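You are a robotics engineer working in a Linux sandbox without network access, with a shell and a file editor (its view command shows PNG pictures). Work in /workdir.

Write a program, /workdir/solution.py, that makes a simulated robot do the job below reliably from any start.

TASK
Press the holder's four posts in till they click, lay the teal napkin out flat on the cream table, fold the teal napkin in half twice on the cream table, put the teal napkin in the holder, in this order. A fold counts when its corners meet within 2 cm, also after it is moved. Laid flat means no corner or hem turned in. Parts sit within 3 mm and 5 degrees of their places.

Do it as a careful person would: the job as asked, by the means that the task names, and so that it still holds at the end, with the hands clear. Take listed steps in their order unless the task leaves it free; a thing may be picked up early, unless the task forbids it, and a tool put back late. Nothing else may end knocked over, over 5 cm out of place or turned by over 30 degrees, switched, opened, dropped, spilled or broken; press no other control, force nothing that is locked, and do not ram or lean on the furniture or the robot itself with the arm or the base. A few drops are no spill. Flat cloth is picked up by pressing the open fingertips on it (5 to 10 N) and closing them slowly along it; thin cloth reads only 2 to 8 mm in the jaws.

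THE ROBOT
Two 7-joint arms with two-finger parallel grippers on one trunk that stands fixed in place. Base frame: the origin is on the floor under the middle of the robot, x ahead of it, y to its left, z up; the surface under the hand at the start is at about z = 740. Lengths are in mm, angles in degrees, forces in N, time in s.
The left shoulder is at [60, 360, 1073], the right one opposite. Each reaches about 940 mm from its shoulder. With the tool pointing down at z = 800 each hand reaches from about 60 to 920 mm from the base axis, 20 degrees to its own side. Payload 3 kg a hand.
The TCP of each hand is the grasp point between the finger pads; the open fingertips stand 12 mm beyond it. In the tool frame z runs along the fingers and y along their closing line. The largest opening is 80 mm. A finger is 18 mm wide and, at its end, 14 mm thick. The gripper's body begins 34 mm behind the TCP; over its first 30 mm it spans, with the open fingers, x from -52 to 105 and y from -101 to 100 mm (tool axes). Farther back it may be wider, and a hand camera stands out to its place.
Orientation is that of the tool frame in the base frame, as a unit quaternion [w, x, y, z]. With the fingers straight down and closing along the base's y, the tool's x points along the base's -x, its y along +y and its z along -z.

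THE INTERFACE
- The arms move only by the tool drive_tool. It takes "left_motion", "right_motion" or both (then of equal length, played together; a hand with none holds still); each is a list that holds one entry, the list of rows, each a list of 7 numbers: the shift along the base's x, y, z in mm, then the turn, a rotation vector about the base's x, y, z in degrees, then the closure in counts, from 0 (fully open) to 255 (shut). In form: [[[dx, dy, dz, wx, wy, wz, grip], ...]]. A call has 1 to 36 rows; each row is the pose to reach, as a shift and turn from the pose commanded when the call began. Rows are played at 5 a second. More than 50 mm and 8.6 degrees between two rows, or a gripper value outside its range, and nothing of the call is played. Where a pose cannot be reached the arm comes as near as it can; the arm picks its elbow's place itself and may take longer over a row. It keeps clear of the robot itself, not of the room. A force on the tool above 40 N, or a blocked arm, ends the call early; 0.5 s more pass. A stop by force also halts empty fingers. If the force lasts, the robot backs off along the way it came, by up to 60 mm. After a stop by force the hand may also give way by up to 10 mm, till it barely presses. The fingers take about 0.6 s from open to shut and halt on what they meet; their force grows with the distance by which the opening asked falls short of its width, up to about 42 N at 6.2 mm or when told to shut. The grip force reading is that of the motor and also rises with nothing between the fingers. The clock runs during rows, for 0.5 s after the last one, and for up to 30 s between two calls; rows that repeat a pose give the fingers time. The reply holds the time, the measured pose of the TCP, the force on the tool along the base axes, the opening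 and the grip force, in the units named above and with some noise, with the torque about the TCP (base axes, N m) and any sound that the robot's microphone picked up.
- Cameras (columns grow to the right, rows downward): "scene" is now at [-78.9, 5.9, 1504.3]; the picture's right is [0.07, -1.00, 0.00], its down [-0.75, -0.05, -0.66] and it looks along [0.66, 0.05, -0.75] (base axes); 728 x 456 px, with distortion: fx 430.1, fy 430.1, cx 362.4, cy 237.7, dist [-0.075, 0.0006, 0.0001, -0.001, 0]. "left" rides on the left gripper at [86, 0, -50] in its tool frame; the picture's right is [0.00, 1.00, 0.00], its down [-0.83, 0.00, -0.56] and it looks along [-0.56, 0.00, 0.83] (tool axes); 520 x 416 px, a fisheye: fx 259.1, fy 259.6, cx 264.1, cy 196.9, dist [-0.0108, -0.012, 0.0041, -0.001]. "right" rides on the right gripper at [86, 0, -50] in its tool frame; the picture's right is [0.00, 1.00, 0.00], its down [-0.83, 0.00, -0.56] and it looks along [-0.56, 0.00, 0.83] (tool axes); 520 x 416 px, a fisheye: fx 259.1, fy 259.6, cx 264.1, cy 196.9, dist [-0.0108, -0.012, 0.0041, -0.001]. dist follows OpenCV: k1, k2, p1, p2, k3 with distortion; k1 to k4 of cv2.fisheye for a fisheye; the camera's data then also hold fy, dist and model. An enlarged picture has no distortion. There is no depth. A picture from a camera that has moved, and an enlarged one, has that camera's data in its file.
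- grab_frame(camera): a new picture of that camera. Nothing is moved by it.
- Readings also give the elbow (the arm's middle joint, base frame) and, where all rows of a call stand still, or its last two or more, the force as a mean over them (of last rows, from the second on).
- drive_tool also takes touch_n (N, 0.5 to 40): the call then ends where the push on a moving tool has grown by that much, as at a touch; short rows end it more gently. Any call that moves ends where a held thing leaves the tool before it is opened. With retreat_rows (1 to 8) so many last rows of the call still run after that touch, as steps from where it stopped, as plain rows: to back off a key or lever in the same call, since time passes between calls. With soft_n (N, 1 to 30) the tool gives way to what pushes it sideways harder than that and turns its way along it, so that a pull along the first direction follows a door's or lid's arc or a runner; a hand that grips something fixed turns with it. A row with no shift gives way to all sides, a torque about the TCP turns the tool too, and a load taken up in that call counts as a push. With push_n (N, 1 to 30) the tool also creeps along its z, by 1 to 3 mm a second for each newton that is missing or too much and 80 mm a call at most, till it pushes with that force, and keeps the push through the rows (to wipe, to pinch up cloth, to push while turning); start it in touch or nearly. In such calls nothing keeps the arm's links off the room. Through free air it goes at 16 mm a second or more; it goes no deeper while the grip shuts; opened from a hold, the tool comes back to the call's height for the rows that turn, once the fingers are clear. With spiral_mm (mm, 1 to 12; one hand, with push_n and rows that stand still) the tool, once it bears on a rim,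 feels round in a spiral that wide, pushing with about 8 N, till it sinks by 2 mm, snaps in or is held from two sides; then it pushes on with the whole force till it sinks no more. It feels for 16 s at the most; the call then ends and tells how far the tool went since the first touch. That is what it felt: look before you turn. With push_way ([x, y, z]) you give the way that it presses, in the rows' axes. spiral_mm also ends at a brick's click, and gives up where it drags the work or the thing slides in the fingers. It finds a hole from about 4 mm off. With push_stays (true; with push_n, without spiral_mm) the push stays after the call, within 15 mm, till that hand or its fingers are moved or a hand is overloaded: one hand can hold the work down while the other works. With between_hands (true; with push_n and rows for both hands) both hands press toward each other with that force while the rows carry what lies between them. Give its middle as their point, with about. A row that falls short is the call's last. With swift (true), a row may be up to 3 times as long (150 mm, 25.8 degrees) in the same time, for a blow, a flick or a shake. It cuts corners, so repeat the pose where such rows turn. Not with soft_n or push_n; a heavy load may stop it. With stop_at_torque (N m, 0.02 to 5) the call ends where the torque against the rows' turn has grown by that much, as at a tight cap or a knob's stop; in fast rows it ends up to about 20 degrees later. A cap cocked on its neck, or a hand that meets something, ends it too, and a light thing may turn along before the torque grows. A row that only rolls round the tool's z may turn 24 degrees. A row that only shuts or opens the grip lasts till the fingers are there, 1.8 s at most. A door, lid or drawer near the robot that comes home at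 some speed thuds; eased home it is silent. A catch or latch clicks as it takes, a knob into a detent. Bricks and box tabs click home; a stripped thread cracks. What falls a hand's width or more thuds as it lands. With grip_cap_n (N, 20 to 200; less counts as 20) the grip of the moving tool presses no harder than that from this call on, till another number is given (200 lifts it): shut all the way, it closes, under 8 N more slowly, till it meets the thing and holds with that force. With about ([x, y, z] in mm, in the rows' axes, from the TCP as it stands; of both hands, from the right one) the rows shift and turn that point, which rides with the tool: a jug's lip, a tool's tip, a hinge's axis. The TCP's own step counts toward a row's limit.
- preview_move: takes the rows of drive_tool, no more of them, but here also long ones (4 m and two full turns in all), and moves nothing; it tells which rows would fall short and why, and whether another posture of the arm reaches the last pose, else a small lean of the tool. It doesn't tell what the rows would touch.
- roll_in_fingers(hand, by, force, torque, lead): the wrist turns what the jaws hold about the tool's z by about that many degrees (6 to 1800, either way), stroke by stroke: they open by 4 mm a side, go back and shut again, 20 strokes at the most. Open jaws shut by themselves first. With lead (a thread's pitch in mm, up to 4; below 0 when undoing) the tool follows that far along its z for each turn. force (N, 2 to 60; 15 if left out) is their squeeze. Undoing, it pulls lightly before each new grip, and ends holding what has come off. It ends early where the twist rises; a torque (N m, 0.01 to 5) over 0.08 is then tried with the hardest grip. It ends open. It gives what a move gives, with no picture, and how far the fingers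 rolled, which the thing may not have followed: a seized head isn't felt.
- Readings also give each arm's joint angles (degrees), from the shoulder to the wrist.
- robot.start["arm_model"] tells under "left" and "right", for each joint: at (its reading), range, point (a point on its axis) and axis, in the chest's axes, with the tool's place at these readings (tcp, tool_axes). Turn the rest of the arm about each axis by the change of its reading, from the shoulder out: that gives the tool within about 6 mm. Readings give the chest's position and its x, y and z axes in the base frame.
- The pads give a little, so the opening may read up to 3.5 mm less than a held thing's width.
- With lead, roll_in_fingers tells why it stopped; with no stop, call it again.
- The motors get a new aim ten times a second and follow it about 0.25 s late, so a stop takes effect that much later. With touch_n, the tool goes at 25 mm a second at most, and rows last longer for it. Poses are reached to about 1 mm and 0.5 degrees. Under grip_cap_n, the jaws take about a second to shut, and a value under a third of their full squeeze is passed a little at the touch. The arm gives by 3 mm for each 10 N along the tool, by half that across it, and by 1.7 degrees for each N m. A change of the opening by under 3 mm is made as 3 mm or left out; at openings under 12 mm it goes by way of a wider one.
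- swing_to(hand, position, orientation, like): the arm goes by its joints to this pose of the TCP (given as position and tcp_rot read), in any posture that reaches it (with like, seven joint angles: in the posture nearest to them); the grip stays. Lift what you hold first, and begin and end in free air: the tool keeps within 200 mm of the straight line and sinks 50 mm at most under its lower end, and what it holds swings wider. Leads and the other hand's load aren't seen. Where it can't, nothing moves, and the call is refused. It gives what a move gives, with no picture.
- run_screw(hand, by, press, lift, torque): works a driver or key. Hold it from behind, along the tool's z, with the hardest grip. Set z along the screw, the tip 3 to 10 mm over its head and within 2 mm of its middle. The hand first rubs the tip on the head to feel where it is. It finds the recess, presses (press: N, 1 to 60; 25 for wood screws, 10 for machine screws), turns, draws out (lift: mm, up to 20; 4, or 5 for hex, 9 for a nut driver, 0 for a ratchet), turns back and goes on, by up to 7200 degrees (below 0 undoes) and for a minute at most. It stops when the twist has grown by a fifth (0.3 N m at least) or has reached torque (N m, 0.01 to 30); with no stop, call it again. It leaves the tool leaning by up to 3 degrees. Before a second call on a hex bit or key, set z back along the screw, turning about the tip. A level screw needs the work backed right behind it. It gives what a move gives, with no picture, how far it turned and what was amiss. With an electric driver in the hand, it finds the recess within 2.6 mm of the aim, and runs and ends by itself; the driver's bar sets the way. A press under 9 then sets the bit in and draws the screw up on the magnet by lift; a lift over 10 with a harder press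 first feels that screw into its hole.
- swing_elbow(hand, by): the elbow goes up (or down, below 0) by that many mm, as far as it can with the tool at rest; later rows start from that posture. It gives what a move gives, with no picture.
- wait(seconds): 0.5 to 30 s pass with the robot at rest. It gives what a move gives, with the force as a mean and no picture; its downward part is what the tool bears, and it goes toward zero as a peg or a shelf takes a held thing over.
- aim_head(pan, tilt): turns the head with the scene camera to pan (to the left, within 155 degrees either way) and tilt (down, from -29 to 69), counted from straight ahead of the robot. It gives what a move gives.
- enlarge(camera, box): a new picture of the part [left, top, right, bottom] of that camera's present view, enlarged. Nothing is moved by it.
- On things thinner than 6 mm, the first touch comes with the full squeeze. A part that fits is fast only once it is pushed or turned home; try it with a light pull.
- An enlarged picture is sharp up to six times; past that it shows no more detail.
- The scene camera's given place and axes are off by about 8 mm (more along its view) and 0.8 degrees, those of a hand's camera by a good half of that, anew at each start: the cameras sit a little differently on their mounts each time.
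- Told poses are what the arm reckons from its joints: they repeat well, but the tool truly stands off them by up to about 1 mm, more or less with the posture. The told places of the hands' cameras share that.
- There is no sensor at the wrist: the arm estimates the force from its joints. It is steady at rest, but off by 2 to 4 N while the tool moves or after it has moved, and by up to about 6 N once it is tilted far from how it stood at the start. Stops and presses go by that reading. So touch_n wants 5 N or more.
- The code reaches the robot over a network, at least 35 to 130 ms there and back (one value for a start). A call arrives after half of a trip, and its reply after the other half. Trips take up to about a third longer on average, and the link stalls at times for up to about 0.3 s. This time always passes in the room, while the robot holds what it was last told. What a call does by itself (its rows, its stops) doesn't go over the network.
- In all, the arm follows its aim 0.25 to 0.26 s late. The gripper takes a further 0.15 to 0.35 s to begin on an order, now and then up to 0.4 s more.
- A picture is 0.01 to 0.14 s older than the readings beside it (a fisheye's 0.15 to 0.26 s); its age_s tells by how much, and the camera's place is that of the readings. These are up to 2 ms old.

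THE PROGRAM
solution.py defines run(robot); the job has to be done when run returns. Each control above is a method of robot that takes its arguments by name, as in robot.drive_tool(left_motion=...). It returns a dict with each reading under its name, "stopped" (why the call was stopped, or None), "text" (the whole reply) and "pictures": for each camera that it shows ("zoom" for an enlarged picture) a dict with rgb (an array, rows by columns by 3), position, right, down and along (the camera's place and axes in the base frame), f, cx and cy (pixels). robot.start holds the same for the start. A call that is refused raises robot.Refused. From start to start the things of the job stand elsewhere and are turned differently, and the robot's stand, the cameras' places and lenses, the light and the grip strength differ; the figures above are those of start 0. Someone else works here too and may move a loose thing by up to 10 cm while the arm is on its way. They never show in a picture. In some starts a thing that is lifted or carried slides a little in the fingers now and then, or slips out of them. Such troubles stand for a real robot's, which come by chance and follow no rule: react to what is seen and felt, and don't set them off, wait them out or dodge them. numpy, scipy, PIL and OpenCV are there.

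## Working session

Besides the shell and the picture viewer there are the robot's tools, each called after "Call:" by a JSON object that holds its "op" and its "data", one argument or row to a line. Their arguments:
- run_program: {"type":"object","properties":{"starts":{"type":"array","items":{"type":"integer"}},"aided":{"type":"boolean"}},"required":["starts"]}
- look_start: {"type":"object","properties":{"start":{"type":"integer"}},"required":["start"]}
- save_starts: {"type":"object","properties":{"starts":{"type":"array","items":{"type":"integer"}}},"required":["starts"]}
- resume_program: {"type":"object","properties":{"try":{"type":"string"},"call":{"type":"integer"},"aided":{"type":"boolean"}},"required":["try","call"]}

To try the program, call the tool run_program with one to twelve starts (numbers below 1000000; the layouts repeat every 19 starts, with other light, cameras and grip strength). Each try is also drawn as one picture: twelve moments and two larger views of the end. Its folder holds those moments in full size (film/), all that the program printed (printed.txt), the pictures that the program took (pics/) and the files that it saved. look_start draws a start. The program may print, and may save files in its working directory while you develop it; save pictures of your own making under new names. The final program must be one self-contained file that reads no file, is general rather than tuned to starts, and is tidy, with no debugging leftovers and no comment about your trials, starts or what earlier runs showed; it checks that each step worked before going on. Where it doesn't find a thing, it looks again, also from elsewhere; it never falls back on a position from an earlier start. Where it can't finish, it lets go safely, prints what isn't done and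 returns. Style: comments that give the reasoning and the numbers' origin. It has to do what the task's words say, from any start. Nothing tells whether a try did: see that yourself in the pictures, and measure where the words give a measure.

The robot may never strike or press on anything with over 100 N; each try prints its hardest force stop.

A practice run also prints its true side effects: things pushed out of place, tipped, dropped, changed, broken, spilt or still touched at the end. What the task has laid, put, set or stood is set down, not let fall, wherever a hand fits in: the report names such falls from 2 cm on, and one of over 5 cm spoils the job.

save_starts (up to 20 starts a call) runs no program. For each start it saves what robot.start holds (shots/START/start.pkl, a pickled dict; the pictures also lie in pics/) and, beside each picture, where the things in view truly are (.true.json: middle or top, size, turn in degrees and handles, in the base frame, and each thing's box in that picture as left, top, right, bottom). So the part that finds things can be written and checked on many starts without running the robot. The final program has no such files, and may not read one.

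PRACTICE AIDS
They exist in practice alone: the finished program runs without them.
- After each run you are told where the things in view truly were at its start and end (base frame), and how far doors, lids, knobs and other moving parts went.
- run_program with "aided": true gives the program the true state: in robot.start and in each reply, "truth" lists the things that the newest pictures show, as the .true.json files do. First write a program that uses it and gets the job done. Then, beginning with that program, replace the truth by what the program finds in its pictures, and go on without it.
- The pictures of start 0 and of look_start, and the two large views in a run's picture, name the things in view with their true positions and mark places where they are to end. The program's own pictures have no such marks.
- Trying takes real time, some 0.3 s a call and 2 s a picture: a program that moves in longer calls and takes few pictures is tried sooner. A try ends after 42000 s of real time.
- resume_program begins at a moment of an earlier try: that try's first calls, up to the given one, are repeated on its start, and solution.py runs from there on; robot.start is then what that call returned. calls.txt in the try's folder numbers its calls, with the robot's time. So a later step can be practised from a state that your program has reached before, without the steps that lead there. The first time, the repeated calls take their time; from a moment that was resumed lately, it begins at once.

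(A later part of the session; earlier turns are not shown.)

View /workdir/v/a.png

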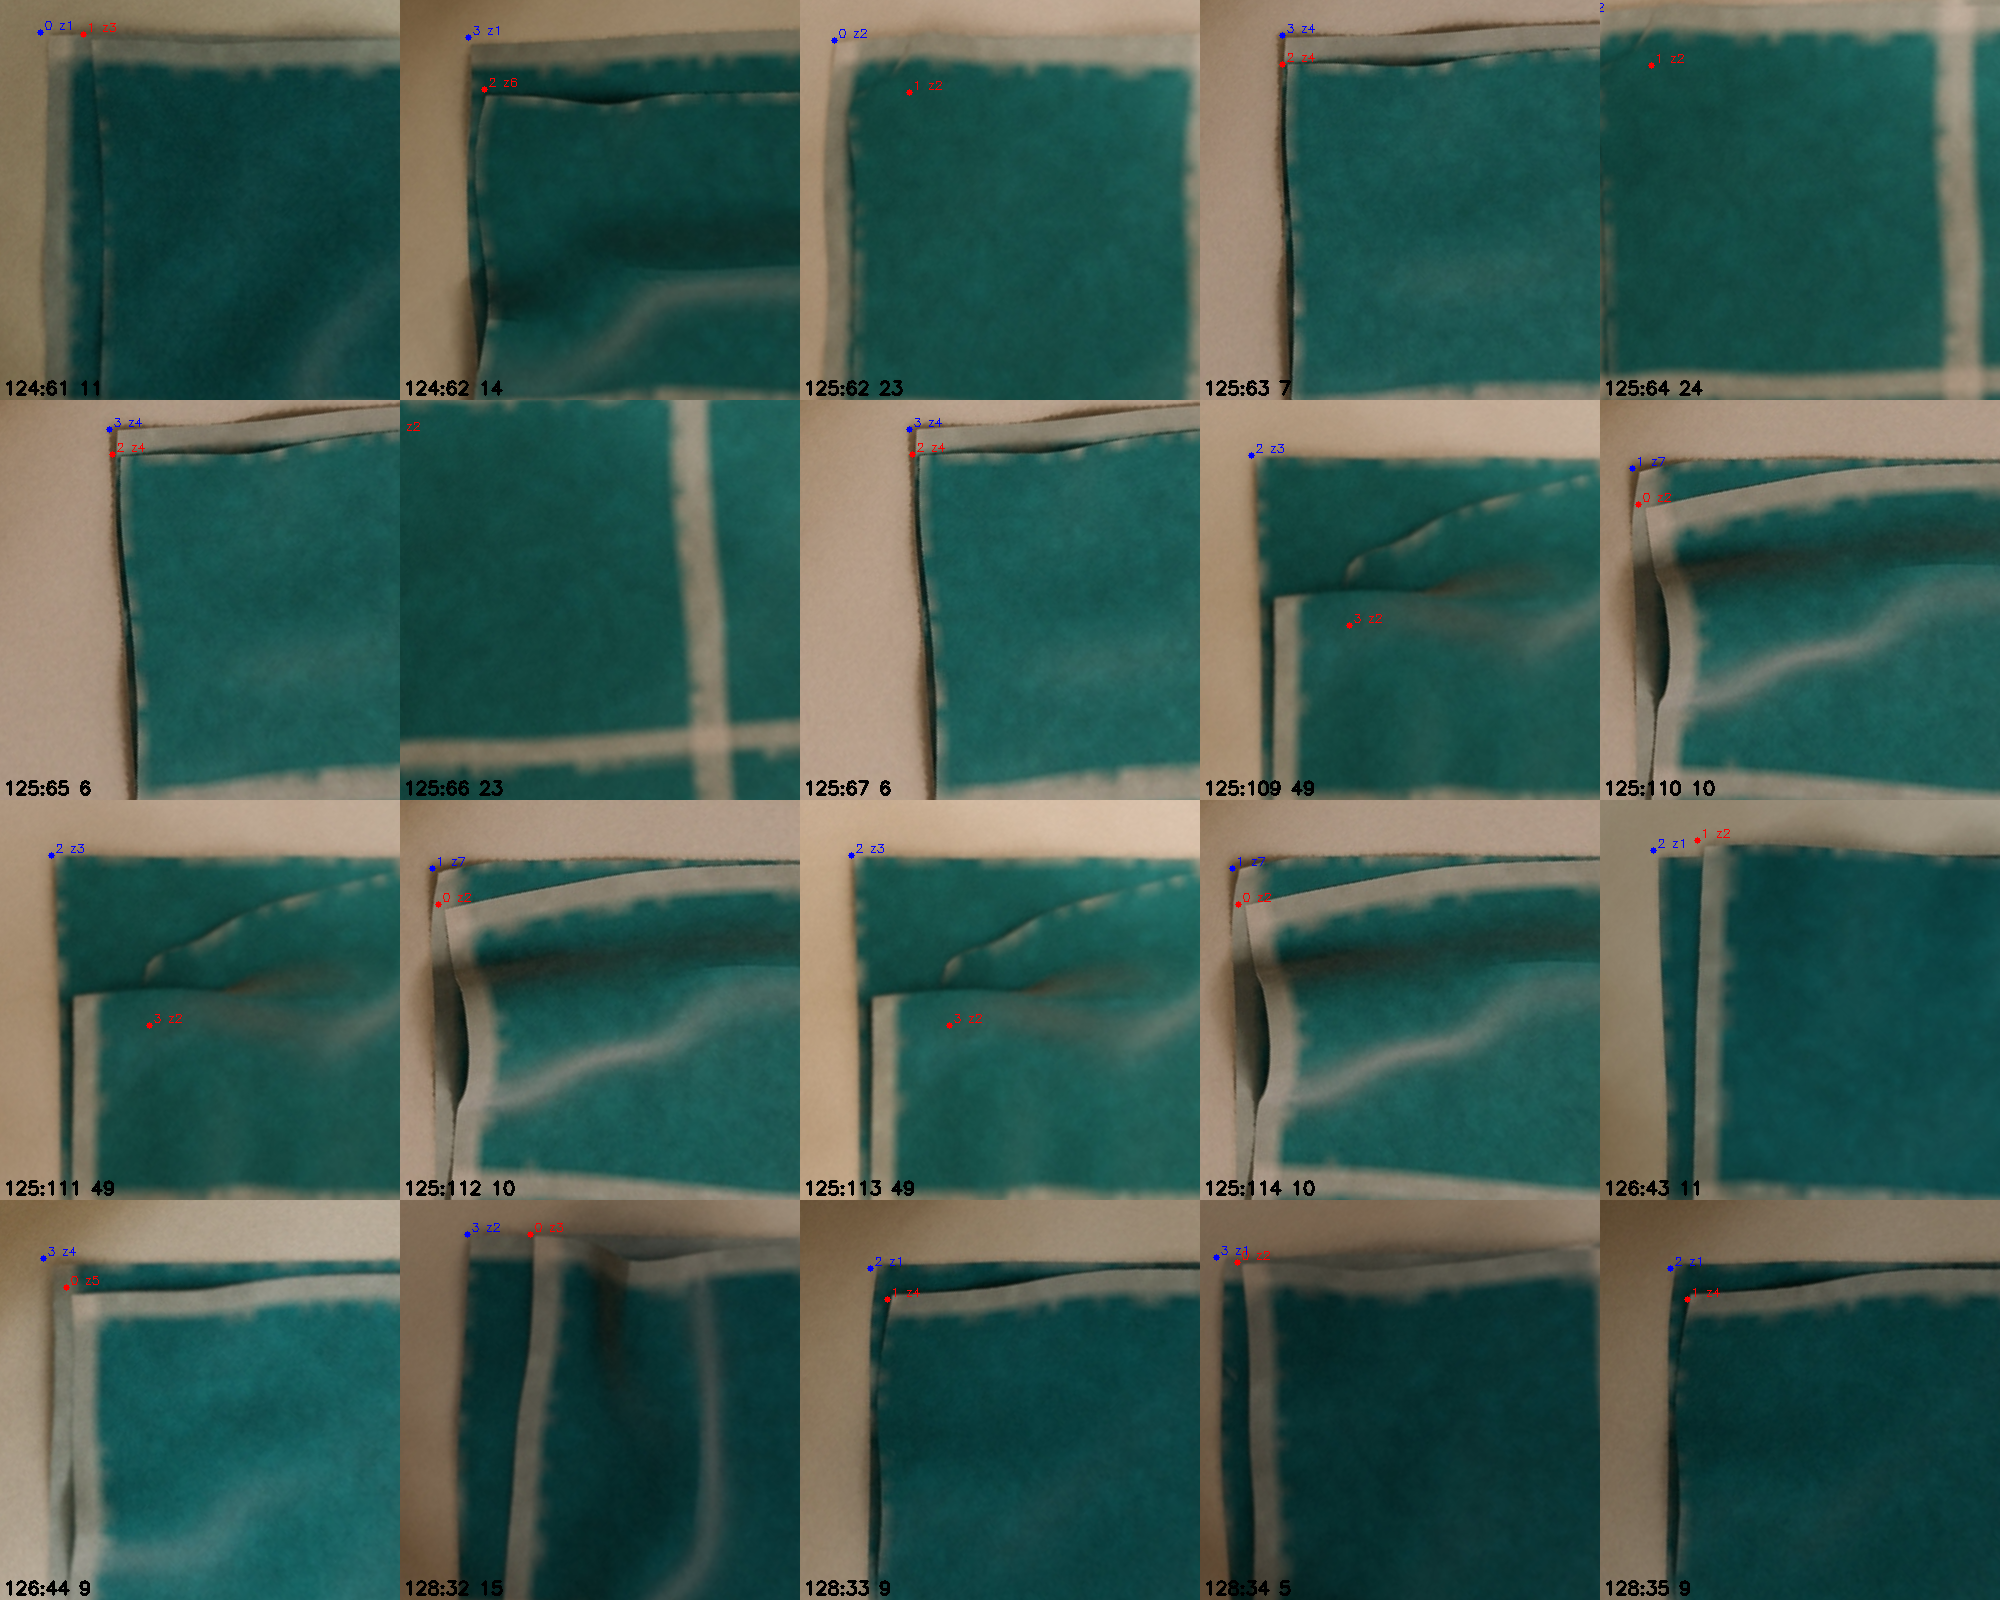

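```bash
cd /workdir; python3 /tmp/mv.py match t 20 40
```

```text
(no output)
```

View /workdir/v/a.png

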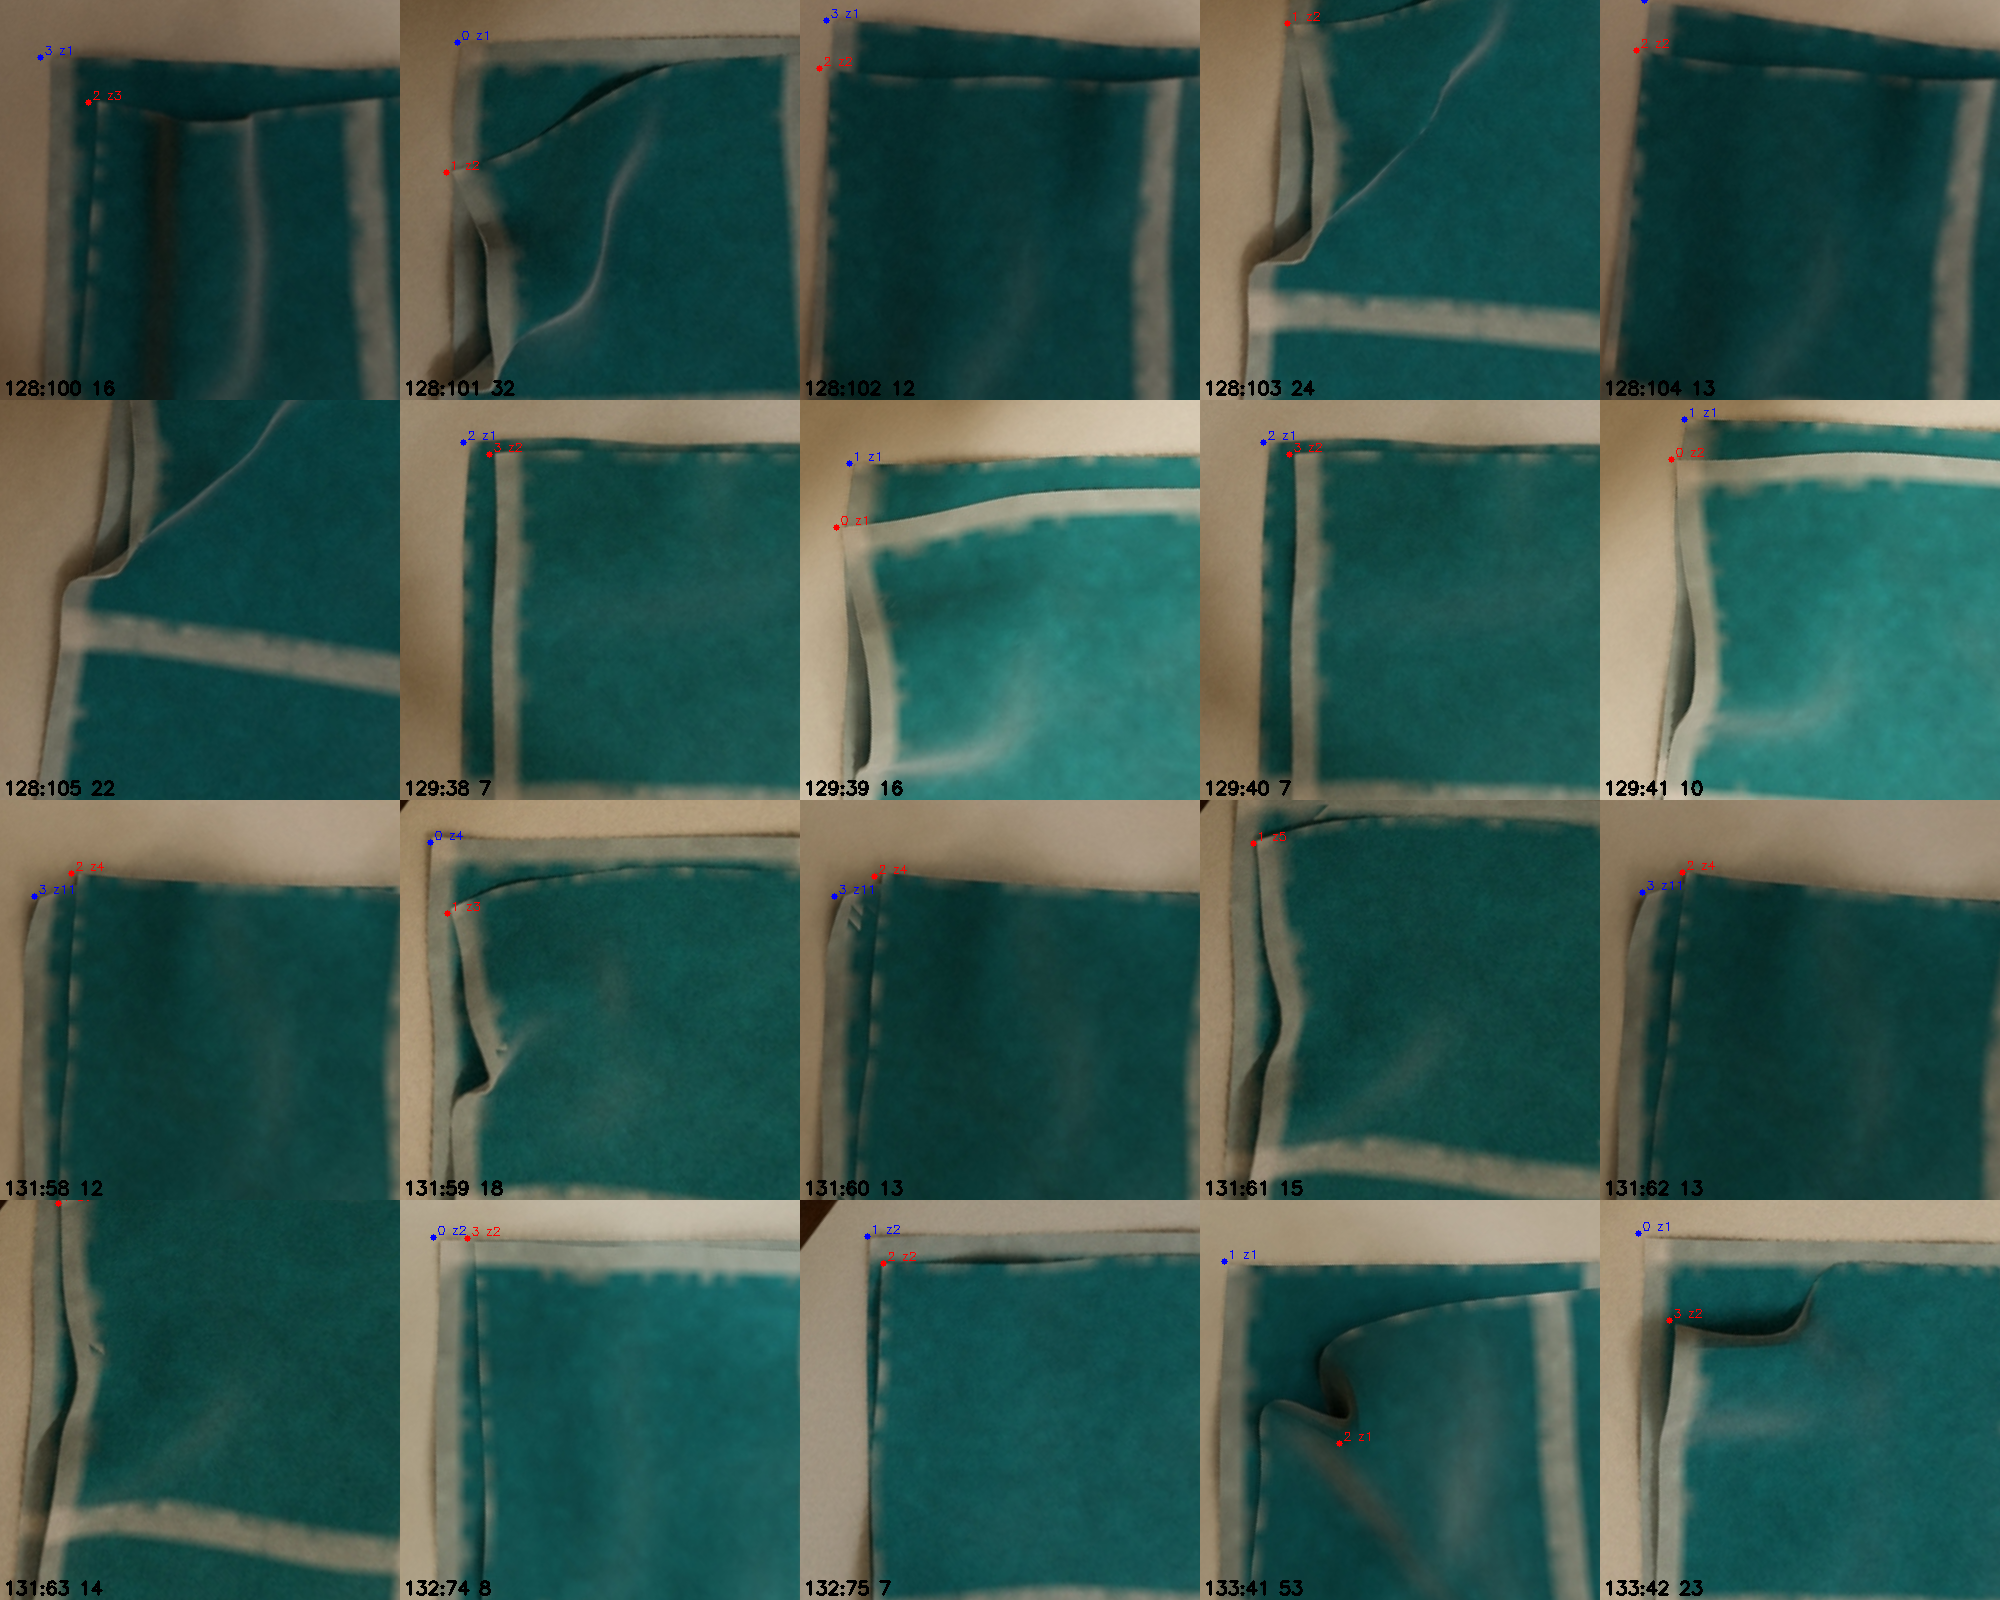

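```bash
cd /workdir; cat > /tmp/mv2.py <<'E'
from mv import *
S=[d for d in D if d['tag']=='match' and d['level']<745][44:]+[d for d in D if d['tag']=='match' and d['level']>745]
sheet([show(d) for d in S[:10]+S[-9:]],5)
E
cd /tmp; python3 mv2.py
```

```text
(no output)
```

View /workdir/v/a.png

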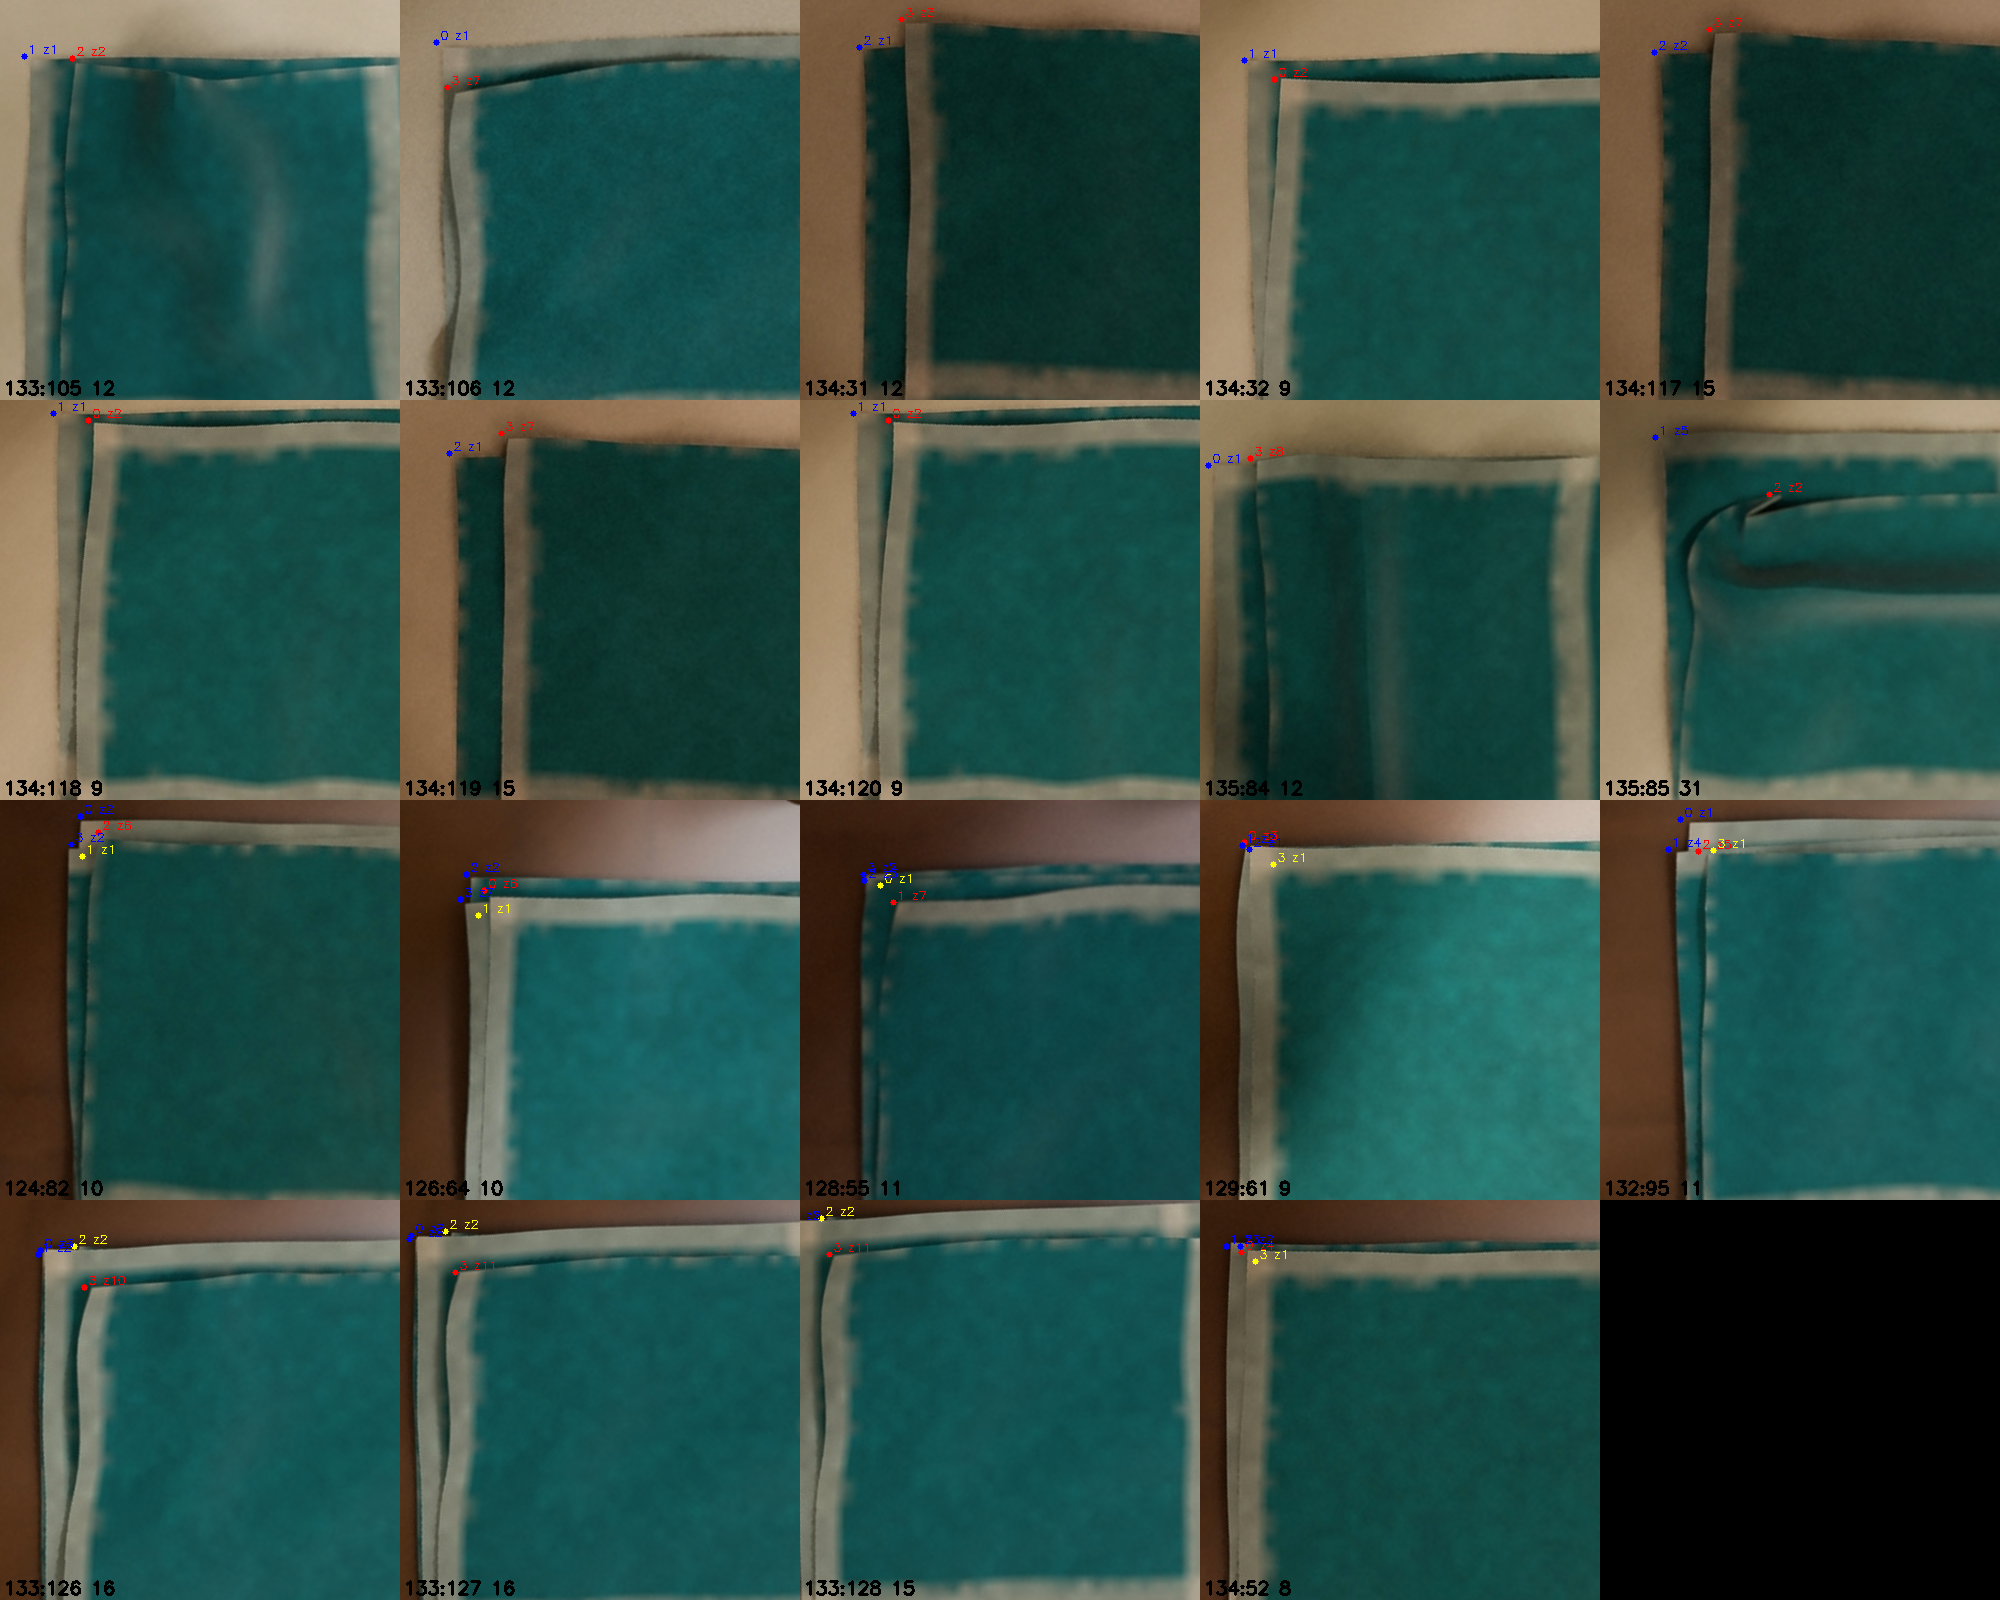

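```bash
cd /workdir; cat > /tmp/hv.py <<'E'
import sys; sys.path.insert(0,'/tmp')
from off import *
from dev import *
rows=[]
def crop(d):
    im=cv2.imdecode(d['picture']['rgb'],1); return im
for spec in sys.argv[1:]:
    r,i,h=spec.split(':'); h={'l':'left','r':'right'}[h]; i=int(i)
    D=pickle.load(open(f'/workdir/runs/161_start{r}/seen.pkl','rb'))
    S=[(k,d) for k,d in enumerate(D[:i]) if d['camera']==h and d['tag'] in('hover','held','hang','arc','down')][-7:]
    for k,d in [S[j] for j in (0,1,2,5,6)]:
        im=crop(d)
        if d['tag']=='hover': im=im[40:260,110:410]
        else: im=im[150:370,110:410]
        im=cv2.resize(im,(400,293),interpolation=cv2.INTER_CUBIC); cv2.putText(im,f"{r}:{k} {h[0]} {d['tag']}",(3,14),0,0.5,(255,255,0),1); rows.append(im)
sheet(rows,5)
E
grep -h "  match" runs/161_start125/log.txt runs/161_start133/log.txt runs/161_start135/log.txt | head -22; python3 /tmp/hv.py 125:62:l 125:109:l 133:41:l 133:41:r 135:84:r 128:100:r
```

```text
  match left 23 [[0, 0], [19, 13]]
  match right 7 [[0, 0], [0, 7]]
  match left 24 [[0, 0], [20, 13]]
  match right 6 [[0, 0], [1, 6]]
  match left 23 [[0, 0], [20, 11]]
  match right 6 [[0, 0], [1, 6]]
  match left 49 [[0, 0], [25, 43]]
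  match right 9 [[0, 0], [2, 9]]
  match left 49 [[0, 0], [25, 43]]
  match right 9 [[0, 0], [2, 9]]
  match left 49 [[0, 0], [25, 43]]
  match right 9 [[0, 0], [2, 9]]
  match left 54 [[0, 0], [29, 46]]
  match right 23 [[0, 0], [8, 22]]
  match left 54 [[0, 0], [29, 46]]
  match right 25 [[0, 0], [21, 13]]
  match left 54 [[0, 0], [28, 46]]
  match right 29 [[0, 0], [23, 17]]
  match left 12 [[0, 0], [12, 1]]
  match right 11 [[0, 0], [3, 11]]
  match left 14 [[0, 0], [11, 9], [11, 8]]
  match left 14 [[0, 0], [11, 9], [11, 8]]
```

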